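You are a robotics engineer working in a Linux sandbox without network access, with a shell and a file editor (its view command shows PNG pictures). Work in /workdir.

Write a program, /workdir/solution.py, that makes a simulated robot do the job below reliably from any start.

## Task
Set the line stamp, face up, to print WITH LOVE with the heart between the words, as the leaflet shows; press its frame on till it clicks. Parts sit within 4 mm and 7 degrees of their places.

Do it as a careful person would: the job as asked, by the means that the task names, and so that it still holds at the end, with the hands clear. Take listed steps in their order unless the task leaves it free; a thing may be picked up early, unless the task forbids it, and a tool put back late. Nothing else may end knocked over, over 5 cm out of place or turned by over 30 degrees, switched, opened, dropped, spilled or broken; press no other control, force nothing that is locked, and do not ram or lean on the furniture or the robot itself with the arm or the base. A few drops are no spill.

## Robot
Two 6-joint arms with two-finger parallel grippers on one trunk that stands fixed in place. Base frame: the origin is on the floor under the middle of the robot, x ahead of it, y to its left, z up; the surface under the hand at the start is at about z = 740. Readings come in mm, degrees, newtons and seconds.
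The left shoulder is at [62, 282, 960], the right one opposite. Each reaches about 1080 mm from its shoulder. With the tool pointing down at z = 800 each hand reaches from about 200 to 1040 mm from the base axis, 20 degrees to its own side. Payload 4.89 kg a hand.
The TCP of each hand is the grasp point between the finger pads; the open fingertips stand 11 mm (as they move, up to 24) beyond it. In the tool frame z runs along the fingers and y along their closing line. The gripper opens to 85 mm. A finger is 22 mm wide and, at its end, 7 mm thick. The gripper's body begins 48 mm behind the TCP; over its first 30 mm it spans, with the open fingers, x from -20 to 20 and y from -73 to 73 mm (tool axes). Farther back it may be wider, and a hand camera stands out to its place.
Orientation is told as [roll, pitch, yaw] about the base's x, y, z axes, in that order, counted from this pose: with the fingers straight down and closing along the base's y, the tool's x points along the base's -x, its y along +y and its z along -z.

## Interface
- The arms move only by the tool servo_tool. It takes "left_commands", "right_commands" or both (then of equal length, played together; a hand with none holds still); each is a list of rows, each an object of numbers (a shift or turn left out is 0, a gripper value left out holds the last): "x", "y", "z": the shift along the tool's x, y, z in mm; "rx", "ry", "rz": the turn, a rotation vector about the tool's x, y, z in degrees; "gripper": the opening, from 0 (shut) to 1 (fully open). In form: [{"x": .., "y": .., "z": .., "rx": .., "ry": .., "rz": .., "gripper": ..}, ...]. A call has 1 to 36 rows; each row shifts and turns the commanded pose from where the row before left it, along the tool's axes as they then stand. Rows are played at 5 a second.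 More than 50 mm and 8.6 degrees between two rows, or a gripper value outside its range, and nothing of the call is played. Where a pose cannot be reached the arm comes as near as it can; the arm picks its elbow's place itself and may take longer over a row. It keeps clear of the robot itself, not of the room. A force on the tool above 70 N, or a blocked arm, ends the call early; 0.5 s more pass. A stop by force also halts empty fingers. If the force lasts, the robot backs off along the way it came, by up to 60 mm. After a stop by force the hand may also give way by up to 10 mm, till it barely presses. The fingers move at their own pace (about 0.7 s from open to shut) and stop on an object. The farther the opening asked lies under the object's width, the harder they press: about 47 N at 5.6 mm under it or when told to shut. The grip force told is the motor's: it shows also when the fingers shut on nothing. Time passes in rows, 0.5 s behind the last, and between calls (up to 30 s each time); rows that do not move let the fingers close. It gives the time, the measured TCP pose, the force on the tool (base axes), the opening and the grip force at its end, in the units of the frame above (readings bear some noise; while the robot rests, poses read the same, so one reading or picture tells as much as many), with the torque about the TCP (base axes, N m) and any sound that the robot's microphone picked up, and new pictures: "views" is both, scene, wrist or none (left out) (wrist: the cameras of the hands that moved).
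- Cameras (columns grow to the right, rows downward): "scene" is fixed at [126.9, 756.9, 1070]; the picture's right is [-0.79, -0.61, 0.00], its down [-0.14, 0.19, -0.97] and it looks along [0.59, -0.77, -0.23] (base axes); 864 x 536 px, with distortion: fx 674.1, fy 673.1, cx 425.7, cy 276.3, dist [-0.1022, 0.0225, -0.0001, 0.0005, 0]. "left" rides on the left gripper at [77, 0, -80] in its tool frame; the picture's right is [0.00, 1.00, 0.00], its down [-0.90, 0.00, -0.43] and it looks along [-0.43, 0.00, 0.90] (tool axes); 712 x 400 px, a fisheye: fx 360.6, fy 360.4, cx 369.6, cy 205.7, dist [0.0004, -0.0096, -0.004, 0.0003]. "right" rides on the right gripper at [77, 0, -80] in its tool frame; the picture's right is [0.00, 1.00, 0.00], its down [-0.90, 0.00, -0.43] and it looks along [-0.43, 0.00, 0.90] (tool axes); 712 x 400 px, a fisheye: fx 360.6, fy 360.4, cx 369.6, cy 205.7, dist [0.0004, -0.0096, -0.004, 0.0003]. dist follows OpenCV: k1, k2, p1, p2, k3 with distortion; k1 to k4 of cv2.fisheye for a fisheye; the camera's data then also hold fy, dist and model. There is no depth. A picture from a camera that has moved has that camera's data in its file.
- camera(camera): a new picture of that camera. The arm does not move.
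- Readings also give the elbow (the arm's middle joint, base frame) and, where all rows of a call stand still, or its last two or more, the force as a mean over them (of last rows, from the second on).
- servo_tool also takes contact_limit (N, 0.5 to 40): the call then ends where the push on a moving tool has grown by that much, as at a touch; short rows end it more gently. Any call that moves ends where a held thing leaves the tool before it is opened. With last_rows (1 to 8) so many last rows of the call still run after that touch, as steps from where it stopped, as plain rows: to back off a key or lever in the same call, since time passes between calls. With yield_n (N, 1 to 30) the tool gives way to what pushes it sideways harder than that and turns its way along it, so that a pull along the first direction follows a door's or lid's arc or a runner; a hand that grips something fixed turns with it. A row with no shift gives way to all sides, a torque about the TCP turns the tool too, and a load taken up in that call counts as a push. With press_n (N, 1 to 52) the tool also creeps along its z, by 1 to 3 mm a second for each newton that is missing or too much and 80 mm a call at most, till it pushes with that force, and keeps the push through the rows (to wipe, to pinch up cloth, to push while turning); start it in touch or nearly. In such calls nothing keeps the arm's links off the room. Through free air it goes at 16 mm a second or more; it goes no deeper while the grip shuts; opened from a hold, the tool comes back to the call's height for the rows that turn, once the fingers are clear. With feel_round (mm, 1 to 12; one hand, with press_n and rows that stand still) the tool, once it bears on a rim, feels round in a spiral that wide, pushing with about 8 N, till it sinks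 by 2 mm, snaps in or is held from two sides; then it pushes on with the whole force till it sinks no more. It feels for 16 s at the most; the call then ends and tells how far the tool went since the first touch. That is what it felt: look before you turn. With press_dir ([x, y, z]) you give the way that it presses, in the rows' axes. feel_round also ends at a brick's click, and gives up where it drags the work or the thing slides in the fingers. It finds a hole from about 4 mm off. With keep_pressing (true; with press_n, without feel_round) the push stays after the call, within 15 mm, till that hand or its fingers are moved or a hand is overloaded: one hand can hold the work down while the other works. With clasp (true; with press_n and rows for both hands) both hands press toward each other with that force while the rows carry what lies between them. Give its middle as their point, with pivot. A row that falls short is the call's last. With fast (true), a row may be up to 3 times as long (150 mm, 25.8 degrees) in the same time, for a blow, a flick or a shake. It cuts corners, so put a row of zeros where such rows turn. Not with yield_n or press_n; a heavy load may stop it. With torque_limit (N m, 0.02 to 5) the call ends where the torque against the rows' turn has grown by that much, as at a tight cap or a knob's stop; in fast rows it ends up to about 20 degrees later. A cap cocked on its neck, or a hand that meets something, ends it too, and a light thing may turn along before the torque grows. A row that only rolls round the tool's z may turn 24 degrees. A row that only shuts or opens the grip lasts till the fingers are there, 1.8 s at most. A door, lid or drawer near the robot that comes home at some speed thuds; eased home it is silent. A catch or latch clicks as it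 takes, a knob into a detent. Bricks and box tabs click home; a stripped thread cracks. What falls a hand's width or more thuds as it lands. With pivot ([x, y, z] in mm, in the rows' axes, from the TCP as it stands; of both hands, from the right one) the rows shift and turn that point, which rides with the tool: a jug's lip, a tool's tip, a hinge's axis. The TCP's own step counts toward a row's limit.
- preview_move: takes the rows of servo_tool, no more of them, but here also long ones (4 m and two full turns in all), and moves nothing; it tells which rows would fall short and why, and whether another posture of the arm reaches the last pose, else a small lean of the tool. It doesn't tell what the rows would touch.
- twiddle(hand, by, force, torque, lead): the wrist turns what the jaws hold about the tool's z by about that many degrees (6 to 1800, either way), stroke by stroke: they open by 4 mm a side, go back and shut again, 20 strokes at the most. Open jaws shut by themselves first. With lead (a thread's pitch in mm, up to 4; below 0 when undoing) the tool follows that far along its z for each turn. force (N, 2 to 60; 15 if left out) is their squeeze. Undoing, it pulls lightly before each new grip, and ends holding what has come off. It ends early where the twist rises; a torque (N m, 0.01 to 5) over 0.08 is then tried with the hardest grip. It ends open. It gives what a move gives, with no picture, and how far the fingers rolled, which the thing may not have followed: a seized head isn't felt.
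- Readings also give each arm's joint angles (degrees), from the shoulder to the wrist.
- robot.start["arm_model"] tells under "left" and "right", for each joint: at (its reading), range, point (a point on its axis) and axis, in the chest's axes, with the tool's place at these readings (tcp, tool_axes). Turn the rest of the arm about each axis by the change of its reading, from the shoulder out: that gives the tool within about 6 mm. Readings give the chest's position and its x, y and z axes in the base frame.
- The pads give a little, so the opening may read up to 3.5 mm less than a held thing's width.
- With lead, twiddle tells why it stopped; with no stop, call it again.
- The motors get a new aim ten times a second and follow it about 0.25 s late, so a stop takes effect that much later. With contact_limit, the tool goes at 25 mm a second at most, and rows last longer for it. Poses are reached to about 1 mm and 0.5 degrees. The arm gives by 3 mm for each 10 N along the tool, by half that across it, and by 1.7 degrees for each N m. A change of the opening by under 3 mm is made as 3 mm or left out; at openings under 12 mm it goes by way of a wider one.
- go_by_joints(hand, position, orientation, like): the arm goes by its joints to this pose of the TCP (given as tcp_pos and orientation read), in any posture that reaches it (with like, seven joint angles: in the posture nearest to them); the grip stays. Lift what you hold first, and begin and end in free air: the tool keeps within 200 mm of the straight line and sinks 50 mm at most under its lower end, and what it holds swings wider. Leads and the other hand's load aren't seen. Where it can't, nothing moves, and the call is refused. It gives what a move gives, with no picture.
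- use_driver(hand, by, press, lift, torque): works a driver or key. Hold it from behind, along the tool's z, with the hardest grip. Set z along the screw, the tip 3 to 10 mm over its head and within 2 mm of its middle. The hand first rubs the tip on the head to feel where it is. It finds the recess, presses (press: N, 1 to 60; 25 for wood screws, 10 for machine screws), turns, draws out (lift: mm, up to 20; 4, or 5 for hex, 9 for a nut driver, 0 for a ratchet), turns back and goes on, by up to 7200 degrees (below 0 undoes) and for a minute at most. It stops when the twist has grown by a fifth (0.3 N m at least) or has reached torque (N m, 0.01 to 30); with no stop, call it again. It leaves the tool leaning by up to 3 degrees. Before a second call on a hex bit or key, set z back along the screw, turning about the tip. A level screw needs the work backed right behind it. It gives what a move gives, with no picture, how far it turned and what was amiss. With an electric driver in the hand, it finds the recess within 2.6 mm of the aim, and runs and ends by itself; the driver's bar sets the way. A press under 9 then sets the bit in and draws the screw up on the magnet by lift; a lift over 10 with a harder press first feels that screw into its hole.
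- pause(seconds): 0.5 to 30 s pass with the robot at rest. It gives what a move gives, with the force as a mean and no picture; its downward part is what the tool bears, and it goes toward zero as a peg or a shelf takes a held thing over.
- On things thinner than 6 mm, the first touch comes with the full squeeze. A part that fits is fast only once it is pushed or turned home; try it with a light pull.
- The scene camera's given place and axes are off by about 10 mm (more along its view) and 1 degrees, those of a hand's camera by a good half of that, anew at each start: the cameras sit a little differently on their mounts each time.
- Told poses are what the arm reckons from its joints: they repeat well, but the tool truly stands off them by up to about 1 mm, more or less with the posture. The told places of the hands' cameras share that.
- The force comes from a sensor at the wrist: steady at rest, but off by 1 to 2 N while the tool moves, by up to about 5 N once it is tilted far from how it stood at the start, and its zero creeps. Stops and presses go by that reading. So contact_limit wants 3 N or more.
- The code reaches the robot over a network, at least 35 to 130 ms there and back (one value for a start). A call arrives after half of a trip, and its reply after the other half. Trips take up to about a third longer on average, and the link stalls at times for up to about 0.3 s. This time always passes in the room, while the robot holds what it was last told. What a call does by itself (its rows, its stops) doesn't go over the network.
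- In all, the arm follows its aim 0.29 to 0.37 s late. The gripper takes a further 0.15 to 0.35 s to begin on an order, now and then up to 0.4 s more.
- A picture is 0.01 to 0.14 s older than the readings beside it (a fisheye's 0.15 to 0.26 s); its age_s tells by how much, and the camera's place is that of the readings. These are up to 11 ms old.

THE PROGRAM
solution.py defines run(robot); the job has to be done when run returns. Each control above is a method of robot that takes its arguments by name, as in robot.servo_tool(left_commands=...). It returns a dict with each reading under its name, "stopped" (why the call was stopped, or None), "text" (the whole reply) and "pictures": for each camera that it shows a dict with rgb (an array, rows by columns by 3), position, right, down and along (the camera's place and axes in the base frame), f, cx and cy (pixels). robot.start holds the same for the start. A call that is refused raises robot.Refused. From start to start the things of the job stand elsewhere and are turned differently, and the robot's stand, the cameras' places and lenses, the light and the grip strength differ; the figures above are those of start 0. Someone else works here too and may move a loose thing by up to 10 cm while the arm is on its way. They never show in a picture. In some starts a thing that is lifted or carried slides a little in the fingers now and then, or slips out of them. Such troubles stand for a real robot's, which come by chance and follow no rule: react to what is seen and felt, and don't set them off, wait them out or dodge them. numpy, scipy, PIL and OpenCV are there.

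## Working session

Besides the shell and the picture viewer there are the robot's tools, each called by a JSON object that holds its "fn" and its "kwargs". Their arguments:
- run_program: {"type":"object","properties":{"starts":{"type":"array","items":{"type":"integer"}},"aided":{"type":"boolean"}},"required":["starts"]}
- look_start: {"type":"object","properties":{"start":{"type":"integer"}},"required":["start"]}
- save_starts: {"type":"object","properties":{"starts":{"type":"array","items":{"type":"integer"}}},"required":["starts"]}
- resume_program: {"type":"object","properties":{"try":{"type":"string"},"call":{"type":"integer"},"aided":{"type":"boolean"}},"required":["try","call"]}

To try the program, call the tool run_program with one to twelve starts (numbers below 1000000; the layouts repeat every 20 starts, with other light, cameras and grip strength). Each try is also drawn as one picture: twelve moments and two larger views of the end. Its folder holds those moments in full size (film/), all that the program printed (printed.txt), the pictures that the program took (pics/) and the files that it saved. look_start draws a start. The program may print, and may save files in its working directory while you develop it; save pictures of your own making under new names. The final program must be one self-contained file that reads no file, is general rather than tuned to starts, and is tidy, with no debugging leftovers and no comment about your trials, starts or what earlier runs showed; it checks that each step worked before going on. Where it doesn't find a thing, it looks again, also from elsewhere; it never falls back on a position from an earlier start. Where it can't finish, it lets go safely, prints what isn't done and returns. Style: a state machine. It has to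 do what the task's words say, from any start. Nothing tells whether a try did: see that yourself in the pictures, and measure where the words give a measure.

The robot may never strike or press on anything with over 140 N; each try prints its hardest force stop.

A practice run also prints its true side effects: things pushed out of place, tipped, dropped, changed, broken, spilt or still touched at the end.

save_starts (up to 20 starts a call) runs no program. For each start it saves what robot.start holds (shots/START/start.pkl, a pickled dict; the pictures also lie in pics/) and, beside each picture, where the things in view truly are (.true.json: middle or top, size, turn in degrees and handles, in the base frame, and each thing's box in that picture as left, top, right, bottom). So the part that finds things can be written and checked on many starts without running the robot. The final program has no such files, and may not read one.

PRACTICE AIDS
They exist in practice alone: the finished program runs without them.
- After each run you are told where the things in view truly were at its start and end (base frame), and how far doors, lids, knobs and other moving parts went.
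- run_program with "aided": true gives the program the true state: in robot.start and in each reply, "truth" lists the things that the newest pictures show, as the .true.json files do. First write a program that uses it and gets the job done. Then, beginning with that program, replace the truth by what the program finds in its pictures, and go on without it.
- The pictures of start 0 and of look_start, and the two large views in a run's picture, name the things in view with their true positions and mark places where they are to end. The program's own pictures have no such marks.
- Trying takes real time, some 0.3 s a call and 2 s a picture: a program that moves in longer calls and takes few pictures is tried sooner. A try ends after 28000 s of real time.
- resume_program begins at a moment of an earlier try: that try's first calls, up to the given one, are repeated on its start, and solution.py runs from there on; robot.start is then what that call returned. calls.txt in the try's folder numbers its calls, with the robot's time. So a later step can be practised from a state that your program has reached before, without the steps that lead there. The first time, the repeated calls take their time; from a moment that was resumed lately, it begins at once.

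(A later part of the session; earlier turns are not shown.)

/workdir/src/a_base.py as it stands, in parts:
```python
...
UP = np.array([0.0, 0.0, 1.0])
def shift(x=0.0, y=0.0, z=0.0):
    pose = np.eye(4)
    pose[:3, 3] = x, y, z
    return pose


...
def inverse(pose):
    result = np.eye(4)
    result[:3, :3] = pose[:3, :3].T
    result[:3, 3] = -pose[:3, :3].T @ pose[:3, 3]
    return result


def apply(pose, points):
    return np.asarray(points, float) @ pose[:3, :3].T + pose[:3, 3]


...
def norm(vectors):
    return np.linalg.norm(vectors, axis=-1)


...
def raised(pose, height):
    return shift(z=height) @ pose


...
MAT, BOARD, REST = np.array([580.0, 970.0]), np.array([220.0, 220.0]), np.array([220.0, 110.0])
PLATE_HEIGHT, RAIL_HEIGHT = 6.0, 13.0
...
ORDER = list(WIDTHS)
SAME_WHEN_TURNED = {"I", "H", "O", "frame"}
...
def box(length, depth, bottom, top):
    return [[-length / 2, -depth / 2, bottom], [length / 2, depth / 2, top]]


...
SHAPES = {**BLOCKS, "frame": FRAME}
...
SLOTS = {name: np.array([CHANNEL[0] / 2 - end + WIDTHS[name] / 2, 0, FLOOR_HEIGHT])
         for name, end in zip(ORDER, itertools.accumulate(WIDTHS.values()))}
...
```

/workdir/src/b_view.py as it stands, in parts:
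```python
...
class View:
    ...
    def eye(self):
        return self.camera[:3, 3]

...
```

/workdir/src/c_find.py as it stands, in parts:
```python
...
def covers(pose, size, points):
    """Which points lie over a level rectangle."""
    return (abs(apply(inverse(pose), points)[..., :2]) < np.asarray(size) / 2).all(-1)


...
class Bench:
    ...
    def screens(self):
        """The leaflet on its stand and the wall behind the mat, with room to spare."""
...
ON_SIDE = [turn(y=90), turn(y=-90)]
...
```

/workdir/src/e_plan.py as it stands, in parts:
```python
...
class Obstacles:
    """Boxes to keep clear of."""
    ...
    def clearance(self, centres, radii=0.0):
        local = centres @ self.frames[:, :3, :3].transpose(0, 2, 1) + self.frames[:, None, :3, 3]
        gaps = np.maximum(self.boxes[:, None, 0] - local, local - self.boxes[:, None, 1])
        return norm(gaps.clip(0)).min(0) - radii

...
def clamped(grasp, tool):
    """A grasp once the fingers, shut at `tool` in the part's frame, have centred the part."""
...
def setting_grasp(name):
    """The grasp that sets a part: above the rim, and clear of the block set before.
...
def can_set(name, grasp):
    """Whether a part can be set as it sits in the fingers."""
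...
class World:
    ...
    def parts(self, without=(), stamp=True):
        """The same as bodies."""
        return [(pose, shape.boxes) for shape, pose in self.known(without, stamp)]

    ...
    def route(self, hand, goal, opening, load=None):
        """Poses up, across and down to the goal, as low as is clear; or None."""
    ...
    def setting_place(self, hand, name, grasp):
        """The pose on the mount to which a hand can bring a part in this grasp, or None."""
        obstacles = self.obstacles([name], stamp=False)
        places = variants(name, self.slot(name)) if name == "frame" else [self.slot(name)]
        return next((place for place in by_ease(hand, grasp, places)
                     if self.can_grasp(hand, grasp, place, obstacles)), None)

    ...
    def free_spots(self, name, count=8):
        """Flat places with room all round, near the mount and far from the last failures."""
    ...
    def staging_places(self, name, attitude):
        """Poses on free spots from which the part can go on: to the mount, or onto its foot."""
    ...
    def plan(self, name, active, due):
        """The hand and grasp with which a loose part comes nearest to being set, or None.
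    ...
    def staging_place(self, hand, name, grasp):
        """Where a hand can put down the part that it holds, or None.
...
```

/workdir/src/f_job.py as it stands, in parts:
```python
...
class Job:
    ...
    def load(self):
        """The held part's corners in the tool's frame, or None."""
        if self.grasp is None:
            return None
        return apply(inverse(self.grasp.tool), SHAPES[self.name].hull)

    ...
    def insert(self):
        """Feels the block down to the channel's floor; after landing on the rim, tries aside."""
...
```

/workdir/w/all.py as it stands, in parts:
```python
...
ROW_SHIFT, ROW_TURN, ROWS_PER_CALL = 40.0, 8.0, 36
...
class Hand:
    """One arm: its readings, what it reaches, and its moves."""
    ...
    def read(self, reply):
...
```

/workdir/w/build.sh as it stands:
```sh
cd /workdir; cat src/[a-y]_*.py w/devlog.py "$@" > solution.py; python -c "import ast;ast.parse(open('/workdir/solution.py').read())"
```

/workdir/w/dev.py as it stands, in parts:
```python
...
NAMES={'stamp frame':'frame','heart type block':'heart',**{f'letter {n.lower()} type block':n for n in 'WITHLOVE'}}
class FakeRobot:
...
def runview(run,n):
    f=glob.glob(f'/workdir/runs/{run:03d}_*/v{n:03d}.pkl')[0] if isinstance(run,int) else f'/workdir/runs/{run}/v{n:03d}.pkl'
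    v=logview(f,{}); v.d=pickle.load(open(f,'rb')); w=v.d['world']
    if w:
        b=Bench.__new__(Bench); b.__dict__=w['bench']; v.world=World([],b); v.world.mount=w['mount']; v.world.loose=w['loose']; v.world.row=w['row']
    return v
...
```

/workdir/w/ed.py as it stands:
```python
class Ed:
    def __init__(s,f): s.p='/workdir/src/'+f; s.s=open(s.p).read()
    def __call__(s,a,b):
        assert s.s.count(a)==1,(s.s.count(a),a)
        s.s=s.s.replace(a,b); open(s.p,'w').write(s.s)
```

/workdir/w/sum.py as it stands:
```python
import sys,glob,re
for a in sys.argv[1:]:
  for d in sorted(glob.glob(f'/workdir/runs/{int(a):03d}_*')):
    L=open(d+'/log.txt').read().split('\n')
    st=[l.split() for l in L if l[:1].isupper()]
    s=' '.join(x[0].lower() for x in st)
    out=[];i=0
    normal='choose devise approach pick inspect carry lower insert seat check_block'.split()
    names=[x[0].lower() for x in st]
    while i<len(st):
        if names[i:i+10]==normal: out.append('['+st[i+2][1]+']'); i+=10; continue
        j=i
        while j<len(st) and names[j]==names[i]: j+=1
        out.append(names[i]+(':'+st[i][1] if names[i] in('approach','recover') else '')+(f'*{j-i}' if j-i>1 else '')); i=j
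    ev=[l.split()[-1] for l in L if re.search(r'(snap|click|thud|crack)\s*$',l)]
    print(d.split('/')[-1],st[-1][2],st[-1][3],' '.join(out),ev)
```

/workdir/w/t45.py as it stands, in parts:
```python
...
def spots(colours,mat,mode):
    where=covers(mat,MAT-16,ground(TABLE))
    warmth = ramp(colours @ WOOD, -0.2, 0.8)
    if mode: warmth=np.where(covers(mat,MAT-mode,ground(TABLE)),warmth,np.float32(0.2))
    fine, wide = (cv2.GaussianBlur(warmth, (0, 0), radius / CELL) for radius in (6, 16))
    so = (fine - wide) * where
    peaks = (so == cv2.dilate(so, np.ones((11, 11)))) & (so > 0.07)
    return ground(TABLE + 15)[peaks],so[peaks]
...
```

```bash
cd /workdir && python w/sum.py 34 | cut -c1-900; grep -n "APPROACH O" runs/034_start35/log.txt | head; n=$(grep -n "APPROACH O" runs/034_start35/log.txt | head -1 | cut -d: -f1); sed -n "$n,+75p" runs/034_start35/log.txt | cut -c1-220
```

```text
034_start32 t=930 cpu=147 survey identify*10 puzzle [W] [I] choose devise approach:T identify*2 puzzle*2 choose survey identify*2 puzzle choose devise approach:T pick inspect put_down recover:T identify*2 puzzle*2 choose survey identify*2 puzzle*2 identify*2 puzzle*2 identify*2 puzzle*2 identify*2 puzzle*2 choose devise approach:T pick inspect put_down identify*2 puzzle*2 choose devise approach:T pick inspect put_down identify*2 puzzle [T] [H] [heart] choose devise approach:L pick inspect carry recover:L identify*2 puzzle*2 choose devise approach:L pick inspect put_down identify*2 puzzle*2 choose devise approach:L pick inspect put_down identify*2 puzzle [L] [O] [V] [E] choose check_row devise approach:frame pick inspect carry inspect carry lower fit_frame press finish wind_up ['snap']
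034_start33 t=637 cpu=79 survey identify*10 puzzle*2 [W] choose devise approach:I pick inspect put_down identify*2 puzzle [I] choose devise approach:T pick inspect put_down identify*2 puzzle [T] [H] choose devise approach:heart pick inspect carry inspect carry lower insert seat check_block [L] [O] [V] choose devise approach:E pick inspect carry inspect carry lower insert seat check_block choose check_row devise approach:frame pick inspect carry lower fit_frame press finish wind_up ['snap']
034_start34 t=590 cpu=78 survey identify*10 puzzle*3 [W] choose devise approach:I pick inspect put_down identify*2 puzzle [I] choose devise approach:T pick inspect put_down identify*2 puzzle [T] [H] [heart] [L] [O] [V] [E] choose check_row devise approach:frame pick inspect carry lower fit_frame press finish wind_up ['snap']
034_start35 t=2431 cpu=898 survey identify*10 puzzle [W] [I] [T] [H] [heart] [L] choose devise approach:O pick inspect carry recover:O identify*2 puzzle*2 choose survey identify*3 puzzle*2 identify*2 puzzle*2 identify*2 puzzle*2 identify*2 puzzle*2 identify*2 puzzle*2 identify*2 puzzle*2 identify*2 puzzle*2 identify*2 puzzle*2 choose survey identify*3 puzzle*2 identify*2 puzzle*2 identify*2 puzzle*2 identify*2 puzzle*2 identify*2 puzzle*2 identify*2 puzzle*2 choose survey identify*3 puzzle*2 identify*2 puzzle*2 identify*2 puzzle*2 identify*2 puzzle*2 identify*2 puzzle*2 identify*2 puzzle*2 identify*2 puzzle*2 identify*2 puzzle*2 choose survey identify*3 puzzle*2 identify*2 puzzle*2 identify*2 puzzle*2 identify*2 puzzle*2 identify*2 puzzle*2 identify*2 puzzle*2 identify*2 puzzle*2 identify*2 puzzle*2 identify*2 puzzle*2 choose survey identify*3 puzzle*2 identify*2 puzzle*2 identify*2 puzz
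034_start36 t=684 cpu=89 survey identify*10 puzzle*3 [W] [I] choose devise approach:T pick inspect put_down identify*2 puzzle [T] choose devise approach:H pick inspect put_down identify*2 puzzle [H] [heart] [L] [O] choose devise approach:V pick inspect put_down identify*2 puzzle [V] [E] choose check_row devise approach:frame pick inspect carry lower fit_frame press finish wind_up ['snap']
034_start37 t=574 cpu=71 survey identify*10 puzzle [W] [I] [T] [H] [heart] [L] [O] choose devise approach:V identify*2 puzzle*2 choose survey identify*2 puzzle [V] [E] choose check_row devise approach:frame pick inspect carry lower fit_frame press finish wind_up ['snap']
319:APPROACH O t=348 cpu=42
APPROACH O t=348 cpu=42
   mv r 13 [450.1 379.8 808.5] err [-1.23 -0.39  2.11  0.2  -0.3   0.22] op 29.2 sq 0 F [-0.5 -1.5  0.1]   
   view 48 right
   fit O 0.64/178 [452.2 380.  739.7   0.    0. ] moved [ 0.32 -0.2   0.   -0.   -0.   -0.42]
PICK O t=353 cpu=43
   mv r 1 [449.3 381.3 802.5] err [-0.11  1.29  0.11  0.    0.4  -0.2 ] op 29.2 sq 0 F [-0.9 -0.3  0.1]   
   mv r 7 [449.3 379.8 776.4] err [-0.11 -0.21 -0.79  0.1  -0.1   0.2 ] op 29.2 sq 0 F [-0.4 -0.5  0.4] 7.0  
   mv r 0 [449.3 379.8 776.6] err  op 18.7 sq 19 F [-0.4 -0.6  0.5]   
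   mv r 5 [449.4 379.5 824. ] err [-0.1 -0.3  0.6  0.  -0.   0. ] op 18.7 sq 19 F [-0.7 -0.2 -0.2]   
INSPECT O t=360 cpu=43
   view 49 right
   fit O 0.59/114 [452.3 379.3 787.3  -0.2   0.1] moved [-0.   -0.1   0.34  0.    0.   -0.  ]
CARRY O t=361 cpu=43
   mv r 26 [479.7 242.5 824.4] err [-281.19  227.79   -0.35   -0.01   -0.03   46.14] op 13.6 sq 0 F [-0.9 -0.5 -0.2]  stopped in row 8 (right hand): the held thing left the tool; the comma 
RECOVER O t=363 cpu=43
   mv r 0 [480.  242.5 824.3] err  op 29.6 sq 0 F [ 0.1 -0.5  0.2]   thud
   mv r 3 [480.  242.4 859.1] err [-0.03 -0.1   0.2   0.   -0.    0.  ] op 29.6 sq 0 F [-0.7 -0.7 -0.2]   
IDENTIFY O t=366 cpu=43
   mv r 3 [535.4 246.3 832.1] err [ 0.44  0.05 -0.31  0.1   0.1  -0.  ] op 29.6 sq 0 F [ 0.1 -0.8 -0.3]   
   view 50 right
   read [('O', 0.11, 0), ('O', 0.11, 0), ('V', 0.1, 0), ('V', 0.1, 0), ('V', 0.08, 0)] [487.6 229.3 745.7  88.6   0. ]
IDENTIFY O t=368 cpu=44
PUZZLE O t=368 cpu=44
   read [('O', 0.27, 135), ('O', 0.27, 135), ('O', 0.14, 180), ('O', 0.14, 180), ('O', 0.12, 164)] [486.7 210.3 767.7 177.7 134.8]
PUZZLE O t=368 cpu=48
CHOOSE O t=368 cpu=48
SURVEY O t=368 cpu=48
   mv r 22 [ 429.9 -600.7 1018.3] err [ 0.1 -0.7  1.7  0.1 -0.  -0.1] op 29.6 sq 0 F [-0.6 -0.8 -0.3]   
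   mv l 6 [ 494.8  400.1 1059.8] err [ 0.17  0.1   0.23  0.03 -0.1  -0.2 ] op 85.3 sq 0 F [-1.5 -0.5 -0.7]   
   view 51 left
   mv l 6 [ 714.6  399.3 1059.3] err [ 0.3  -0.7   0.75 -0.14  0.3   0.3 ] op 85.3 sq 0 F [-1.5  0.4  0. ]   
   view 52 left
   mv l 6 [ 715.7  180.4 1060.3] err [-0.65  0.4  -0.39  0.13 -0.   -0.2 ] op 85.3 sq 0 F [ 0.  -0.2 -0.2]   
   view 53 left
   mv l 6 [ 494.4  140.1 1059.4] err [ 0.51  0.1   0.68 -0.23 -0.1   0.2 ] op 85.3 sq 0 F [-0.4 -0.2 -1. ]   
   view 54 left
   mv l 12 [ 428.   599.8 1020.1] err [ 2.  -0.2 -0.1  0.2  0.1 -0.4] op 85.3 sq 0 F [-0.7  0.1  0.3]   
   mv r 6 [ 495.5 -400.1 1060.2] err [-0.47 -0.1  -0.27 -0.19  0.1  -0.1 ] op 84.7 sq 0 F [-1.  -0.9  0.3]   
   view 55 right
   mv r 6 [ 714.7 -400.7 1060.3] err [ 0.34 -0.7  -0.26 -0.19  0.1  -0.1 ] op 84.7 sq 0 F [-1.1 -0.5  0.2]   
   view 56 right
   mv r 6 [ 716.3 -179.5 1059.3] err [-1.38  0.5   0.51  0.23 -0.2   0.5 ] op 84.7 sq 0 F [-1.  -0.9  0.1]   
   view 57 right
   mv r 6 [ 495.1 -140.9 1060.6] err [-0.02 -0.9  -0.61 -0.2   0.    0.  ] op 84.7 sq 0 F [-1.3 -1.1 -0.3]   
   view 58 right
   fit frame 0.76/2546 [ 593.8 -332.2  753.   113.7    0. ] moved [ 0.75  1.03  0.01  0.   -0.   -0.26]
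   fit frame 0.79/2539 [ 593.6 -332.1  754.1  113.8    0.1] moved [0.16 0.08 1.08 0.1  0.06 0.01]
   fit mount 0.66/3746 [576.2 -75.5 740.   63.9   0. ] moved [ 0.09 -1.25 -0.01 -0.    0.    0.9 ]
IDENTIFY O t=407 cpu=53
IDENTIFY O t=407 cpu=53
   mv r 35 [ 868.9 -362.9  816.6] err [ 1.66 -0.54 -0.46 -0.13  0.01 -0.26] op 29.6 sq 0 F [-0.5  0.1  0. ]   
   view 59 right
   read [] 
IDENTIFY O t=421 cpu=54
PUZZLE O t=421 cpu=54
   read [] 
PUZZLE O t=421 cpu=57
IDENTIFY O t=421 cpu=57
   mv r 21 [ 429.5 -600.1 1020.8] err [ 0.5 -0.1 -0.8  0.  -0.2  0. ] op 29.6 sq 0 F [-0.9 -0.2  0.3]   
   mv l 16 [816.9 184.4 814.5] err [ 1.63  0.53  0.7  -0.24 -0.13  0.46] op 28.9 sq 0 F [-1.4  0.9  0.4]   
   view 60 left
   read [] 
IDENTIFY O t=435 cpu=58
PUZZLE O t=435 cpu=58
   read [] 
PUZZLE O t=435 cpu=62
IDENTIFY O t=435 cpu=62
   mv l 17 [ 600.5 -143.5  837.5] err [-1.34 -1.45 -1.1   0.3   0.1  -0.3 ] op 28.9 sq 0 F [-1.1  0.6 -0.5]   
   view 61 left
   read [('O', 0.4, 12), ('O', 0.4, 12), ('E', 0.35, 12), ('E', 0.34, 12), ('V', 0.34, 13)] [ 542.2 -139.3  769.6   64.    12.4]
IDENTIFY O t=445 cpu=63
PUZZLE O t=445 cpu=63
   read [('O', 0.72, 180), ('O', 0.72, 180), ('O', 0.6, 93), ('O', 0.57, 160), ('O', 0.57, 160)] [ 540.7 -138.8  778.8 -116.   180. ]
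   mv l 23 [ 555.6 -148.9  823.8] err [ 0.11  0.33  0.15  0.09 -0.04  0.  ] op 28.9 sq 0 F [-0.8 -0.7  0.4]   
   view 62 left
   read [('O', 0.25, 128), ('O', 0.25, 128), ('O', 0.24, 180), ('O', 0.24, 180), ('O', 0.19, 161)] [ 542.2 -158.2  782.4  174.6  128.3]
```

```bash
cd /workdir && cat > w/slips.py <<'E'
exec(open('w/dev.py').read())
import re,os
INV={v:k for k,v in NAMES.items()}
for d in sorted(glob.glob('runs/0*')):
    if not os.path.exists(d+'/log.txt'): continue
    L=open(d+'/log.txt').read().split('\n')
    if any(l.startswith('DROP') for l in L): continue
    pos={}; state=None
    for i,l in enumerate(L):
        if l[:1].isupper(): state=l.split()[:2]
        m=re.match(r'   mv (\w) (\d+) \[([^\]]*)\]',l)
        if not m: continue
        p=np.array(m[3].split(),float); prev=pos.get(m[1]); pos[m[1]]=p
        if 'left the tool' not in l: continue
        name=state[1]
        if name not in INV: continue
        before=[int(x.split()[1]) for x in L[:i] if x.startswith('   view')]
        after=[int(x.split()[1]) for x in L[i:] if x.startswith('   view')]
        if not before or not after: continue
        try: d0=pickle.load(open(f'{d}/v{before[-1]:03d}.pkl','rb'))
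        except Exception: continue
        t0=d0['truth'].get(INV[name]); t=None
        for n in after[:14]:
            x=pickle.load(open(f'{d}/v{n:03d}.pkl','rb'))['truth'].get(INV[name])
            if x and t0 and x['centre']!=t0['centre']: t=x; break
        mat=d0['world']['bench']['mat']; edge=MAT[0]/2+apply(inverse(mat),p)[0]
        way=(p-prev)[:2]; u=way/(norm(way)+1e-9)
        if t is None: print(d[5:],state,'?','edge %.0f'%edge); continue
        r=np.array(t['centre'])[:2]-p[:2]
        print(d[5:],state,'row',re.search(r'row (\d+)',l)[1],'went %.0f'%norm(way),'z %.0f'%p[2],'along %.0f aside %.0f'%(r@u,r@[-u[1],u[0]]),'zend %.0f tilt %.0f'%(t['centre'][2],t.get('tilt',-1)),'edge %.0f'%edge)
E
python w/slips.py
```

```text
011_start0 ['CARRY', 'W'] row 5 went 159 z 822 along -86 aside 1 zend 758 tilt 0 edge 283
017_start2 ['PRESS', 'frame'] row 3 went 1 z 791 along -2 aside -1 zend 763 tilt 0 edge 196
017_start2 ['PRESS', 'frame'] row 3 went 1 z 791 along 44 aside 10 zend 763 tilt 0 edge 158
017_start2 ['PRESS', 'frame'] row 3 went 1 z 791 along -46 aside -2 zend 763 tilt 0 edge 237
017_start2 ['PRESS', 'frame'] row 6 went 6 z 802 along -2 aside 0 zend 763 tilt 0 edge 194
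017_start2 ['PRESS', 'frame'] row 3 went 1 z 791 along 44 aside -2 zend 763 tilt 0 edge 160
018_start3 ['CARRY', 'E'] row 24 went 267 z 823 along -49 aside -14 zend 747 tilt 90 edge 240
019_start4 ['PICK', 'V'] row 5 went 0 z 824 along 8 aside 3 zend 752 tilt 0 edge 78
019_start5 ['CARRY', 'O'] row 5 went 77 z 824 along -43 aside -1 zend 752 tilt 0 edge 256
020_start12 ['CARRY', 'L'] row 11 went 135 z 823 along -50 aside -60 zend 751 tilt 104 edge 210
020_start12 ['PUT_DOWN', 'O'] row 6 went 62 z 827 along -4 aside -6 zend 749 tilt 90 edge 51
020_start12 ['PUT_DOWN', 'O'] row 20 went 0 z 826 along -1 aside 1 zend 752 tilt 0 edge 51
022_start4 ['PICK', 'frame'] row 3 went 0 z 812 along 3 aside -19 zend 757 tilt 0 edge 179
023_start12 ['CARRY', 'L'] row 5 went 50 z 823 along -30 aside -6 zend 758 tilt 0 edge 243
025_start17 ['PICK', 'V'] row 3 went 1 z 826 along 4 aside 1 zend 771 tilt 31 edge 226
027_start23 ['PICK', 'T'] row 5 went 0 z 819 along -8 aside -30 zend 748 tilt 90 edge 74
027_start23 ['CARRY', 'L'] row 5 went 88 z 823 along -36 aside 3 zend 758 tilt 0 edge 239
031_start27 ['PUT_DOWN', 'L'] row 23 went 430 z 814 along -59 aside 45 zend 747 tilt 90 edge 54
031_start29 ['PICK', 'frame'] row 3 went 0 z 811 along -3 aside 18 zend 757 tilt 0 edge 155
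033_start27 ['PICK', 'L'] row 5 went 0 z 824 along -16 aside 4 zend 747 tilt 90 edge 46
033_start27 ['CARRY', 'L'] row 10 went 183 z 822 along -37 aside 10 zend 752 tilt 0 edge 227
034_start32 ['PUT_DOWN', 'T'] row 15 went 228 z 824 along -99 aside 13 zend 771 tilt 71 edge 132
034_start32 ['CARRY', 'L'] row 13 went 153 z 823 along -12 aside 8 zend 747 tilt 90 edge 204
034_start35 ['CARRY', 'O'] row 8 went 140 z 824 along 601 aside -1074 zend 9 tilt 90 edge 82
```

```bash
cd /workdir && python - <<'E'
import sys; sys.path.insert(0,'w')
from ed import Ed
e=Ed('e_plan.py')
e('''STEEPEST = 61.0
''','''STEEPEST, INLAND = 61.0, 160.0
''')
e('''        """Poses up, across and down to the goal, as low as is clear; or None."""
        airspace, step = self.airspace(), ROW_SHIFT if load is None else ROW_SHIFT / 2
        start, ends, front = hand.pose, [], self.bench.mat[0, 3] - MAT[0] / 2 + 50
''','''        """Poses up, across and down to the goal, as low as is clear; or None.

        A part is carried well in from the table's edge, so that it cannot fall to the floor.
        """
        airspace, step = self.airspace(), ROW_SHIFT if load is None else ROW_SHIFT / 2
        start, ends, edge = hand.pose, [], self.bench.mat[0, 3] - MAT[0] / 2
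        lanes = [edge + 50] if load is None else [edge + INLAND, edge + 100, edge + 50]
        farther = 0 if load is None else norm((goal - start)[:2, 3]) / 2
''')
e('''        for higher, nearer in itertools.product((0, 20, 60, 150, 250), (0, 100, 200, 300)):
            stops = [raised(end, higher) for end in ends]
            if nearer:
                stops[1:1] = [shift(x=np.clip(front - stop[0, 3], -nearer, 0)) @ stop
                              for stop in stops]
''','''        for higher, lane, nearer in itertools.product((0, 20, 60, 150, 250), lanes,
                                                      (0, 100, 200, 300)):
            stops = [raised(end, higher) for end in ends]
            stops[1:1] = [shift(x=np.clip(lane - stop[0, 3], -nearer, farther)) @ stop
                          for stop in stops]
''')
e('''        """Flat places with room all round, near the mount and far from the last failures."""
''','''        """Flat places with room all round, near the mount and well in from the table's edge."""
''')
e('''        merit = room.clip(0, 70) - 0.1 * norm(spots[:, :2] - (600, self.mount[1, 3]))
''','''        inland = (MAT / 2 - abs(apply(inverse(bench.mat), spots)[:, :2])).min(1)
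        merit = (room.clip(0, 70) + 0.6 * inland.clip(0, INLAND)
                 - 0.1 * norm(spots[:, :2] - (600, self.mount[1, 3])))
''')
E
cat > w/t47.py <<'E'
exec(open('w/dev.py').read())
for d in sorted(glob.glob('runs/027_*')+glob.glob('runs/031_*')+glob.glob('runs/034_*')):
    run=d.split('/')[1]; s=int(run.split('start')[1]); v=runview(run,20); w=v.world
    r=FakeRobot(s%20); w.hands=[Hand(r,'left'),Hand(r,'right')]
    edge=w.bench.mat[0,3]-MAT[0]/2; out=[]
    S=np.array(w.free_spots('W'))
    bodies=w.bench.screens()+w.parts(['W'])+[(w.bench.rest,[box(*REST,0,RAIL_HEIGHT)])]
    room=Obstacles(bodies).clearance(S+5*UP)-17
    n=[len(w.staging_places('W',a)) for a in (np.eye(4),ON_SIDE[0])]; nf=len(w.staging_places('frame',np.eye(4)))
    t=time.time(); rt=[]
    for name in w.loose:
        p=w.plan(name,None,True)
        if p is None: rt.append('NONE'); continue
        h,g=p; place=w.setting_place(h,name,g) if can_set(name,g) or name in SAME_WHEN_TURNED and g.width==setting_grasp(name).width else None
        if place is None: place=w.staging_place(h,name,clamped(g,g.tool))
        if place is None: rt.append('noplace'); continue
        pose=w.loose.pop(name); h.pose=raised(pose,48)@g.tool
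        R=w.route(h,raised(place,34)@g.tool,g.width,apply(inverse(g.tool),SHAPES[name].hull)); w.loose[name]=pose; w.loose=dict(w.loose)
        if R is None: rt.append('noroute'); continue
        X=np.array([q[0,3]-edge for q in R]); rt.append('%d/%d'%((X<130).sum(),len(R)))
    print(run,'edge %.0f'%edge,'inland',(S[:4,0]-edge).round(),'room',room[:4].round(),n,nf,' '.join(rt))
E
sed -i 's/for name in w.loose:/for name in list(w.loose):/' w/t47.py; python w/t47.py
```

```text
027_start15 edge 395 inland [247. 232. 262. 262.] room [52. 54. 35. 34.] [93, 67] 0 0/13 0/18 0/17 0/23 0/30 0/27 0/11 0/22 4/31
027_start17 edge 495 inland [172. 262. 112. 127.] room [68. 64. 72. 69.] [94, 86] 12 0/23 0/9 0/23 0/22 0/22 0/14 0/16 0/18 0/17
027_start18 edge 398 inland [172. 142. 232. 367.] room [71. 61. 53. 76.] [94, 76] 36 0/15 0/20 0/16 0/13 0/13 0/9 4/26 0/24 3/12
027_start19 edge 398 inland [232. 172. 262. 277.] room [73. 72. 62. 55.] [90, 65] 24 0/16 0/23 0/12 1/21 0/23 0/20 0/19 1/12 2/13
027_start20 edge 495 inland [232. 292. 367. 187.] room [63. 53. 77. 38.] [89, 53] 36 0/13 3/19 0/16 0/18 0/10 0/23 4/28 0/16 0/23
027_start21 edge 448 inland [157. 157. 187. 412.] room [77. 73. 45. 77.] [93, 84] 48 0/16 0/6 0/13 0/19 4/29 1/14 0/8 0/25 0/21
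027_start22 edge 448 inland [217. 157. 262. 307.] room [71. 71. 73. 74.] [91, 68] 48 0/12 0/25 1/20 0/16 0/11 4/27 0/9 0/9 1/11
027_start23 edge 448 inland [157. 157. 352. 292.] room [69. 63. 73. 55.] [91, 77] 36 0/23 0/19 0/26 3/13 0/13 0/16 0/8 0/25 4/37 0/20
031_start24 edge 495 inland [232. 187. 142. 397.] room [71. 60. 64. 70.] [91, 69] 0 0/18 1/23 0/26 3/22 0/16 0/17 0/12 0/5 3/22
031_start25 edge 448 inland [247. 292. 352. 382.] room [70. 71. 81. 76.] [90, 68] 48 0/16 4/30 0/22 0/17 0/30 4/26 0/9 0/19 0/11
031_start26 edge 398 inland [172. 352. 277. 217.] room [70. 68. 48. 43.] [91, 67] 0 0/12 0/25 0/23 0/14 2/29 0/26 0/26 0/8 0/9
031_start27 edge 540 inland [152. 151. 357. 187.] room [74. 71. 77. 41.] [75, 66] 12 0/18 0/12 0/9 0/16 0/8 0/22 1/13 0/18 0/9
031_start28 edge 398 inland [187. 157. 397. 157.] room [69. 69. 81. 49.] [96, 76] 12 0/17 0/22 0/17 0/24 0/8 0/17 4/28 0/27 2/14
031_start29 edge 545 inland [112. 157. 262. 142.] room [74. 48. 57. 42.] [92, 78] 0 0/23 0/20 0/23 0/24 0/11 0/15 4/17 0/25 4/23
031_start30 edge 495 inland [112. 247. 112. 382.] room [70. 69. 69. 81.] [94, 85] 24 0/13 0/11 0/21 0/21 1/9 2/25 0/29 0/22 6/36
031_start31 edge 398 inland [172. 232. 232. 262.] room [62. 72. 57. 66.] [95, 76] 0 0/17 1/29 0/18 0/23 0/23 1/9 0/18 5/13 0/25
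034_start32 edge 545 inland [187. 247. 157. 232.] room [72. 83. 70. 70.] [91, 69] 48 0/18 0/7 1/19 0/18 4/19 4/24 0/22 4/26 0/8
034_start33 edge 495 inland [172. 142. 232. 292.] room [72. 71. 50. 52.] [81, 80] 0 0/11 1/23 0/25 4/12 0/16 0/18 0/20 0/24 0/23
034_start34 edge 448 inland [232. 202. 187. 277.] room [69. 65. 58. 57.] [95, 79] 12 0/17 0/16 0/15 0/14 0/22 1/12 0/33 0/9 0/22 0/26
034_start35 edge 398 inland [247. 232. 262. 262.] room [52. 55. 35. 35.] [93, 66] 0 0/13 0/18 0/17 0/23 0/30 0/27 0/11 4/32 0/22
034_start36 edge 542 inland [172. 157. 172. 232.] room [ 78.  70. 105.  82.] [94, 81] 0 0/17 0/13 0/11 2/21 0/18 0/12 0/19 5/32 3/26 0/25
034_start37 edge 495 inland [157. 217. 112. 277.] room [69. 62. 71. 63.] [94, 91] 12 0/23 0/9 0/23 0/13 0/22 0/27 0/16 0/17 0/6
```

```bash
cd /workdir && cat > w/t48.py <<'E'
exec(open('w/dev.py').read())
for d in sorted(glob.glob('runs/027_*')+glob.glob('runs/031_*')+glob.glob('runs/034_*')):
    run=d.split('/')[1]; s=int(run.split('start')[1]); v=runview(run,20); w=v.world
    r=FakeRobot(s%20); w.hands=[Hand(r,'left'),Hand(r,'right')]
    edge=w.bench.mat[0,3]-MAT[0]/2
    w.loose={}; w.row={n:shift(*SLOTS[n]) for n in ORDER}
    P=w.staging_places('frame',np.eye(4))
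    print(run,len(P),sorted({round(p[0,3]-edge) for p in P}))
E
python w/t48.py; awk 'length>100' src/*.py; sh w/build.sh
```

```text
027_start15 12 [427]
027_start17 24 [397, 427]
027_start18 36 [127, 412, 442]
027_start19 36 [397, 442]
027_start20 36 [382, 412, 442]
027_start21 84 [127, 382, 427]
027_start22 48 [307, 367, 427]
027_start23 36 [127, 427, 442]
031_start24 0 []
031_start25 48 [322, 382, 427, 442]
031_start26 12 [427]
031_start27 36 [126, 127, 404]
031_start28 24 [427]
031_start29 4 [427]
031_start30 24 [412]
031_start31 12 [427]
034_start32 48 [232, 367, 412]
034_start33 24 [157, 427]
034_start34 36 [142, 427]
034_start35 12 [427]
034_start36 0 []
034_start37 24 [397, 427]
```

```bash
cd /workdir && python - <<'E'
import sys; sys.path.insert(0,'w')
from ed import Ed
e=Ed('e_plan.py')
e('''        on_board = covers(bench.board, BOARD - 2 * radius - 40, spots)
''','''        on_board = covers(bench.board, np.maximum(BOARD - 2 * radius - 40, 20), spots)
''')
E
python w/t48.py; sh w/build.sh
```

```text
027_start15 24 [202, 427]
027_start17 36 [202, 397, 427]
027_start18 48 [127, 202, 412, 442]
027_start19 48 [202, 397, 442]
027_start20 48 [217, 382, 412, 442]
027_start21 96 [127, 202, 382, 427]
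027_start22 60 [187, 307, 367, 427]
027_start23 48 [127, 202, 427, 442]
031_start24 12 [217]
031_start25 60 [187, 322, 382, 427, 442]
031_start26 24 [202, 427]
031_start27 48 [126, 127, 197, 404]
031_start28 36 [202, 427]
031_start29 16 [202, 427]
031_start30 36 [187, 412]
031_start31 24 [187, 427]
034_start32 60 [202, 232, 367, 412]
034_start33 36 [157, 202, 427]
034_start34 48 [142, 187, 427]
034_start35 24 [187, 427]
034_start36 12 [202]
034_start37 36 [202, 397, 427]
```

{"fn": "run_program", "kwargs": {"starts": [35,38,39,40,41,42], "aided": true}}

```text
start 35: the program ran to its end; ended at 518 s after 336 calls; force stops 0; side effects: none; picture: runs/035_start35/film.png
truly, at the start (base frame, mm): stamp mount middle [574.0, -77.0, 752.0], turned 64.0 degrees; letter w type block middle [566.0, 281.0, 758.0], turned 59.0 degrees; letter i type block middle [611.0, 173.0, 758.0], turned 148.0 degrees; letter t type block middle [760.0, 283.0, 752.0], turned -110.0 degrees; letter h type block middle [737.0, 168.0, 752.0], turned 67.0 degrees; heart type block middle [544.0, 107.0, 752.0], turned -68.0 degrees; letter l type block middle [610.0, 232.0, 758.0], turned -176.0 degrees; letter o type block middle [452.0, 380.0, 752.0], turned 0.0 degrees; letter v type block middle [844.0, 231.0, 752.0], turned -74.0 degrees; letter e type block middle [620.0, 289.0, 758.0], turned 8.0 degrees; stamp frame middle [594.0, -331.0, 757.0], turned -66.0 degrees; frame rest middle [594.0, -331.0, 746.0], turned -66.0 degrees; line stamp leaflet middle [813.0, -92.0, 873.0], turned -88.0 degrees; type board middle [591.0, 257.0, 743.0], turned -91.0 degrees
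truly, at the end (base frame, mm): stamp mount middle [579.0, -69.0, 752.0], turned 64.0 degrees; letter w type block middle [608.0, -9.0, 767.0], turned 64.0 degrees; letter i type block middle [601.0, -25.0, 767.0], turned -116.0 degrees; letter t type block middle [594.0, -37.0, 767.0], turned 64.0 degrees; letter h type block middle [587.0, -53.0, 767.0], turned -116.0 degrees; heart type block middle [579.0, -70.0, 767.0], turned 64.0 degrees; letter l type block middle [571.0, -85.0, 767.0], turned 64.0 degrees; letter o type block middle [564.0, -100.0, 767.0], turned 64.0 degrees; letter v type block middle [556.0, -116.0, 767.0], turned 64.0 degrees; letter e type block middle [549.0, -132.0, 767.0], turned 64.0 degrees; stamp frame middle [579.0, -69.0, 763.0], turned -116.0 degrees; front panel middle [533.0, -758.0, 779.0], turned 90.0 degrees; end wall middle [625.0, -727.0, 783.0], turned -90.0 degrees; pen divider middle [625.0, -771.0, 779.0], turned -90.0 degrees; panel rack middle [588.0, -837.0, 746.0], turned -90.0 degrees; frame rest middle [594.0, -331.0, 746.0], turned -66.0 degrees
The stamp is set and its frame has clicked on.

start 38: the program ran to its end; ended at 488 s after 347 calls; force stops 0; side effects: none; picture: runs/035_start38/film.png
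truly, at the start (base frame, mm): stamp mount middle [637.0, 9.0, 752.0], turned 142.0 degrees; letter w type block middle [615.0, 322.0, 758.0], turned 135.0 degrees; letter i type block middle [617.0, 433.0, 752.0], turned 167.0 degrees; letter t type block middle [458.0, 50.0, 752.0], turned -93.0 degrees; letter h type block middle [581.0, 144.0, 752.0], turned 79.0 degrees; heart type block middle [521.0, 107.0, 752.0], turned 103.0 degrees; letter l type block middle [596.0, 279.0, 758.0], turned 51.0 degrees; letter o type block middle [652.0, 144.0, 752.0], turned -138.0 degrees; letter v type block middle [441.0, 443.0, 752.0], turned 91.0 degrees; letter e type block middle [609.0, 367.0, 758.0], turned -90.0 degrees; stamp frame middle [636.0, -286.0, 757.0], turned -94.0 degrees; type board middle [609.0, 299.0, 743.0], turned -90.0 degrees; line stamp leaflet middle [862.0, -27.0, 873.0], turned -91.0 degrees; frame rest middle [636.0, -286.0, 746.0], turned -94.0 degrees
truly, at the end (base frame, mm): stamp mount middle [644.0, 5.0, 752.0], turned 142.0 degrees; letter w type block middle [697.0, -35.0, 767.0], turned -38.0 degrees; letter i type block middle [683.0, -25.0, 767.0], turned 142.0 degrees; letter t type block middle [672.0, -16.0, 767.0], turned -38.0 degrees; letter h type block middle [659.0, -6.0, 767.0], turned 142.0 degrees; heart type block middle [644.0, 6.0, 767.0], turned -38.0 degrees; letter l type block middle [630.0, 16.0, 767.0], turned -38.0 degrees; letter o type block middle [617.0, 26.0, 767.0], turned 142.0 degrees; letter v type block middle [603.0, 37.0, 767.0], turned -38.0 degrees; letter e type block middle [590.0, 47.0, 767.0], turned -38.0 degrees; stamp frame middle [644.0, 5.0, 763.0], turned -38.0 degrees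; front panel middle [533.0, -708.0, 779.0], turned 90.0 degrees; end wall middle [625.0, -677.0, 783.0], turned -90.0 degrees; pen divider middle [625.0, -721.0, 779.0], turned -90.0 degrees; panel rack middle [588.0, -787.0, 746.0], turned -90.0 degrees; type board middle [609.0, 299.0, 743.0], turned -90.0 degrees
The stamp is set and its frame has clicked on.

start 39: the program ran to its end; ended at 505 s after 357 calls; force stops 0; side effects: none; picture: runs/035_start39/film.png
truly, at the start (base frame, mm): stamp mount middle [599.0, -80.0, 752.0], turned 14.0 degrees; letter w type block middle [585.0, 195.0, 758.0], turned -164.0 degrees; letter i type block middle [481.0, 68.0, 752.0], turned 80.0 degrees; letter t type block middle [508.0, 35.0, 752.0], turned 79.0 degrees; letter h type block middle [697.0, 62.0, 752.0], turned 159.0 degrees; heart type block middle [759.0, 334.0, 752.0], turned 53.0 degrees; letter l type block middle [612.0, 150.0, 758.0], turned 92.0 degrees; letter o type block middle [603.0, -5.0, 752.0], turned 170.0 degrees; letter v type block middle [554.0, 309.0, 758.0], turned -172.0 degrees; letter e type block middle [595.0, 260.0, 758.0], turned -28.0 degrees; stamp frame middle [593.0, -416.0, 757.0], turned -99.0 degrees; frame rest middle [593.0, -416.0, 746.0], turned -99.0 degrees; type board middle [610.0, 218.0, 743.0], turned -88.0 degrees; line stamp leaflet middle [852.0, -90.0, 873.0], turned -89.0 degrees
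truly, at the end (base frame, mm): stamp mount middle [605.0, -78.0, 752.0], turned 14.0 degrees; letter w type block middle [669.0, -62.0, 767.0], turned 14.0 degrees; letter i type block middle [653.0, -66.0, 767.0], turned 14.0 degrees; letter t type block middle [639.0, -69.0, 767.0], turned 14.0 degrees; letter h type block middle [623.0, -73.0, 767.0], turned -166.0 degrees; heart type block middle [604.0, -78.0, 767.0], turned 14.0 degrees; letter l type block middle [588.0, -82.0, 767.0], turned 14.0 degrees; letter o type block middle [572.0, -87.0, 767.0], turned -166.0 degrees; letter v type block middle [554.0, -91.0, 767.0], turned 14.0 degrees; letter e type block middle [538.0, -95.0, 767.0], turned 14.0 degrees; stamp frame middle [605.0, -78.0, 763.0], turned 14.0 degrees; front panel middle [533.0, -808.0, 779.0], turned 90.0 degrees; end wall middle [625.0, -777.0, 783.0], turned -90.0 degrees; frame rest middle [593.0, -416.0, 746.0], turned -99.0 degrees; pen divider middle [625.0, -821.0, 779.0], turned -90.0 degrees; panel rack middle [588.0, -887.0, 746.0], turned -90.0 degrees
The stamp is set and its frame has clicked on.

start 40: the program ran to its end; ended at 501 s after 353 calls; force stops 0; side effects: none; picture: runs/035_start40/film.png
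truly, at the start (base frame, mm): stamp mount middle [749.0, -56.0, 752.0], turned 11.0 degrees; letter w type block middle [747.0, 285.0, 758.0], turned 79.0 degrees; letter i type block middle [558.0, 240.0, 752.0], turned 7.0 degrees; letter t type block middle [617.0, 116.0, 756.0], turned -137.0 degrees; letter h type block middle [773.0, 138.0, 758.0], turned 65.0 degrees; heart type block middle [565.0, -92.0, 752.0], turned -94.0 degrees; letter l type block middle [716.0, 192.0, 758.0], turned -110.0 degrees; letter o type block middle [674.0, 388.0, 752.0], turned -3.0 degrees; letter v type block middle [635.0, 70.0, 752.0], turned -103.0 degrees; letter e type block middle [682.0, 277.0, 758.0], turned -117.0 degrees; stamp frame middle [713.0, -288.0, 757.0], turned -93.0 degrees; frame rest middle [713.0, -288.0, 746.0], turned -93.0 degrees; type board middle [711.0, 242.0, 743.0], turned -86.0 degrees
truly, at the end (base frame, mm): stamp mount middle [758.0, -57.0, 752.0], turned 11.0 degrees; letter w type block middle [823.0, -44.0, 767.0], turned 11.0 degrees; letter i type block middle [806.0, -47.0, 767.0], turned 11.0 degrees; letter t type block middle [793.0, -50.0, 767.0], turned 11.0 degrees; letter h type block middle [776.0, -53.0, 767.0], turned 11.0 degrees; heart type block middle [757.0, -57.0, 767.0], turned 11.0 degrees; letter l type block middle [741.0, -60.0, 767.0], turned 11.0 degrees; letter o type block middle [725.0, -63.0, 767.0], turned 11.0 degrees; letter v type block middle [707.0, -67.0, 767.0], turned 11.0 degrees; letter e type block middle [691.0, -70.0, 767.0], turned 12.0 degrees; stamp frame middle [758.0, -57.0, 763.0], turned -169.0 degrees; front panel middle [633.0, -758.0, 779.0], turned 90.0 degrees; end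 wall middle [725.0, -727.0, 783.0], turned -90.0 degrees; pen divider middle [725.0, -771.0, 779.0], turned -90.0 degrees; panel rack middle [688.0, -837.0, 746.0], turned -90.0 degrees
The stamp is set and its frame has clicked on.

start 41: the program ran to its end; ended at 538 s after 350 calls; force stops 0; side effects: none; picture: runs/035_start41/film.png
truly, at the start (base frame, mm): stamp mount middle [723.0, -57.0, 752.0], turned 91.0 degrees; letter w type block middle [695.0, 284.0, 758.0], turned -141.0 degrees; letter i type block middle [665.0, 397.0, 752.0], turned -91.0 degrees; letter t type block middle [588.0, -17.0, 752.0], turned -113.0 degrees; letter h type block middle [496.0, 352.0, 752.0], turned -29.0 degrees; heart type block middle [654.0, 32.0, 752.0], turned -90.0 degrees; letter l type block middle [671.0, 211.0, 758.0], turned -102.0 degrees; letter o type block middle [742.0, 370.0, 755.0], turned -29.0 degrees; letter v type block middle [559.0, 88.0, 752.0], turned -8.0 degrees; letter e type block middle [621.0, 206.0, 758.0], turned 63.0 degrees; stamp frame middle [665.0, -369.0, 757.0], turned -118.0 degrees; type board middle [645.0, 247.0, 743.0], turned -90.0 degrees; frame rest middle [665.0, -369.0, 746.0], turned -118.0 degrees
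truly, at the end (base frame, mm): stamp mount middle [725.0, -65.0, 752.0], turned 91.0 degrees; letter w type block middle [725.0, -131.0, 767.0], turned -89.0 degrees; letter i type block middle [725.0, -114.0, 767.0], turned 91.0 degrees; letter t type block middle [725.0, -100.0, 767.0], turned -89.0 degrees; letter h type block middle [725.0, -83.0, 767.0], turned -89.0 degrees; heart type block middle [725.0, -64.0, 767.0], turned -90.0 degrees; letter l type block middle [724.0, -47.0, 767.0], turned -90.0 degrees; letter o type block middle [724.0, -31.0, 767.0], turned -90.0 degrees; letter v type block middle [724.0, -13.0, 767.0], turned -90.0 degrees; letter e type block middle [724.0, 4.0, 767.0], turned -90.0 degrees; stamp frame middle [725.0, -65.0, 763.0], turned -90.0 degrees; front panel middle [583.0, -758.0, 779.0], turned 90.0 degrees; end wall middle [675.0, -727.0, 783.0], turned -90.0 degrees; pen divider middle [675.0, -771.0, 779.0], turned -90.0 degrees; panel rack middle [638.0, -837.0, 746.0], turned -90.0 degrees; frame rest middle [665.0, -369.0, 746.0], turned -118.0 degrees
The stamp is set and its frame has clicked on.

start 42: the program ran to its end; ended at 552 s after 375 calls; force stops 0; side effects: none; picture: runs/035_start42/film.png
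truly, at the start (base frame, mm): stamp mount middle [631.0, -66.0, 752.0], turned -31.0 degrees; letter w type block middle [688.0, 229.0, 758.0], turned -5.0 degrees; letter i type block middle [563.0, 39.0, 752.0], turned -64.0 degrees; letter t type block middle [730.0, 78.0, 752.0], turned -77.0 degrees; letter h type block middle [499.0, 347.0, 752.0], turned 91.0 degrees; heart type block middle [570.0, 391.0, 752.0], turned 5.0 degrees; letter l type block middle [626.0, 270.0, 758.0], turned 79.0 degrees; letter o type block middle [735.0, 33.0, 752.0], turned -74.0 degrees; letter v type block middle [637.0, 51.0, 752.0], turned 23.0 degrees; letter e type block middle [645.0, 315.0, 758.0], turned -90.0 degrees; stamp frame middle [614.0, -298.0, 757.0], turned -121.0 degrees; type board middle [645.0, 247.0, 743.0], turned -90.0 degrees; frame rest middle [614.0, -298.0, 746.0], turned -121.0 degrees; line stamp leaflet middle [909.0, -76.0, 873.0], turned -88.0 degrees
truly, at the end (base frame, mm): stamp mount middle [638.0, -68.0, 752.0], turned -32.0 degrees; letter w type block middle [694.0, -103.0, 767.0], turned -32.0 degrees; letter i type block middle [680.0, -94.0, 767.0], turned 148.0 degrees; letter t type block middle [668.0, -87.0, 767.0], turned -32.0 degrees; letter h type block middle [653.0, -78.0, 767.0], turned -32.0 degrees; heart type block middle [637.0, -68.0, 767.0], turned -32.0 degrees; letter l type block middle [623.0, -59.0, 767.0], turned -32.0 degrees; letter o type block middle [609.0, -50.0, 767.0], turned -32.0 degrees; letter v type block middle [594.0, -41.0, 767.0], turned -32.0 degrees; letter e type block middle [579.0, -32.0, 767.0], turned -32.0 degrees; stamp frame middle [638.0, -68.0, 763.0], turned -32.0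 degrees; front panel middle [583.0, -758.0, 779.0], turned 90.0 degrees; end wall middle [675.0, -727.0, 783.0], turned -90.0 degrees; pen divider middle [675.0, -771.0, 779.0], turned -90.0 degrees; panel rack middle [638.0, -837.0, 746.0], turned -90.0 degrees; frame rest middle [614.0, -298.0, 746.0], turned -121.0 degrees
The stamp is set and its frame has clicked on.
```

```bash
cd /workdir && python w/sum.py 35 | cut -c1-700; ls start0/pics shots/0 shots/0/pics; python - <<'E'
import json,glob
for f in glob.glob('/workdir/shots/0/pics/*.true.json')[:3]:
    d=json.load(open(f)); d=d if isinstance(d,list) else d.get('things',d)
    for t in d:
        if 'mount' in t['name'] or 'frame' in t['name'] or 'letter w' in t['name']: print(f[-22:],json.dumps(t)[:600])
E
```

```text
035_start35 t=513 cpu=49 survey identify*10 puzzle [W] [I] [T] [H] [heart] [L] [O] [V] [E] choose check_row devise approach:frame pick inspect carry lower fit_frame press finish wind_up ['snap']
035_start38 t=483 cpu=41 survey identify*10 puzzle [W] [I] [T] [H] [heart] [L] [O] [V] [E] choose check_row devise approach:frame pick inspect carry lower fit_frame press finish wind_up ['snap']
035_start39 t=501 cpu=47 survey identify*10 puzzle [W] [I] [T] [H] [heart] [L] [O] [V] [E] choose check_row devise approach:frame pick inspect carry lower fit_frame press finish wind_up ['snap']
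035_start40 t=497 cpu=53 survey identify*10 puzzle*2 [W] [I] [T] [H] [heart] [L] [O] [V] [E] choose check_row devise approach:frame pick inspect carry lower fit_frame press finish wind_up ['snap']
035_start41 t=534 cpu=58 survey identify*10 puzzle*2 [W] [I] [T] [H] [heart] [L] [O] [V] [E] choose check_row devise approach:frame pick inspect carry lower fit_frame press finish wind_up ['snap']
035_start42 t=546 cpu=58 survey identify*10 puzzle [W] [I] [T] [H] [heart] [L] [O] [V] choose devise approach:E identify*2 puzzle*2 choose survey identify*2 puzzle [E] choose check_row devise approach:frame pick inspect carry lower fit_frame press finish wind_up ['snap']
shots/0:
pics
start.pkl

shots/0/pics:
000_left.json
000_left.png
000_left.true.json
000_right.json
000_right.png
000_right.true.json
000_scene.json
000_scene.png
000_scene.true.json

start0/pics:
000_left.json
000_left.png
000_right.json
000_right.png
000_scene.json
000_scene.png
cs/000_scene.true.json {"name": "stamp mount", "centre": [749.0, -56.0, 752.0], "size": [179.0, 46.0, 24.0], "yaw": 11.0, "tilt": 0, "foot_top_z": [740.0, 764.0], "box": [361, 308, 476, 344]}
cs/000_scene.true.json {"name": "letter w type block", "centre": [747.0, 285.0, 758.0], "size": [22.0, 25.0, 24.0], "yaw": 79.0, "tilt": 0, "foot_top_z": [746.0, 770.0], "box": [227, 374, 255, 401]}
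cs/000_scene.true.json {"name": "stamp frame", "centre": [713.0, -288.0, 757.0], "size": [179.0, 46.0, 9.0], "yaw": -93.0, "tilt": 0, "foot_top_z": [753.0, 762.0], "box": [472, 282, 548, 310]}
cs/000_scene.true.json {"name": "frame rest", "centre": [713.0, -288.0, 746.0], "size": [220.0, 110.0, 13.0], "yaw": -93.0, "tilt": 0, "foot_top_z": [740.0, 753.0], "box": [450, 288, 568, 324]}
cs/000_right.true.json {"name": "stamp mount", "centre": [749.0, -56.0, 752.0], "size": [179.0, 46.0, 24.0], "yaw": 11.0, "tilt": 0, "foot_top_z": [740.0, 764.0], "box": [413, 204, 463, 317]}
cs/000_right.true.json {"name": "letter w type block", "centre": [747.0, 285.0, 758.0], "size": [22.0, 25.0, 24.0], "yaw": 79.0, "tilt": 0, "foot_top_z": [746.0, 770.0], "box": [622, 244, 643, 265]}
cs/000_right.true.json {"name": "stamp frame", "centre": [713.0, -288.0, 757.0], "size": [179.0, 46.0, 9.0], "yaw": -93.0, "tilt": 0, "foot_top_z": [753.0, 762.0], "box": [209, 227, 338, 266]}
cs/000_right.true.json {"name": "frame rest", "centre": [713.0, -288.0, 746.0], "size": [220.0, 110.0, 13.0], "yaw": -93.0, "tilt": 0, "foot_top_z": [740.0, 753.0], "box": [199, 201, 355, 279]}
ics/000_left.true.json {"name": "stamp mount", "centre": [749.0, -56.0, 752.0], "size": [179.0, 46.0, 24.0], "yaw": 11.0, "tilt": 0, "foot_top_z": [740.0, 764.0], "box": [114, 223, 187, 327]}
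ics/000_left.true.json {"name": "letter w type block", "centre": [747.0, 285.0, 758.0], "size": [22.0, 25.0, 24.0], "yaw": 79.0, "tilt": 0, "foot_top_z": [746.0, 770.0], "box": [357, 279, 376, 302]}
ics/000_left.true.json {"name": "stamp frame", "centre": [713.0, -288.0, 757.0], "size": [179.0, 46.0, 9.0], "yaw": -93.0, "tilt": 0, "foot_top_z": [753.0, 762.0], "box": [24, 235, 88, 271]}
ics/000_left.true.json {"name": "frame rest", "centre": [713.0, -288.0, 746.0], "size": [220.0, 110.0, 13.0], "yaw": -93.0, "tilt": 0, "foot_top_z": [740.0, 753.0], "box": [19, 217, 105, 282]}
```

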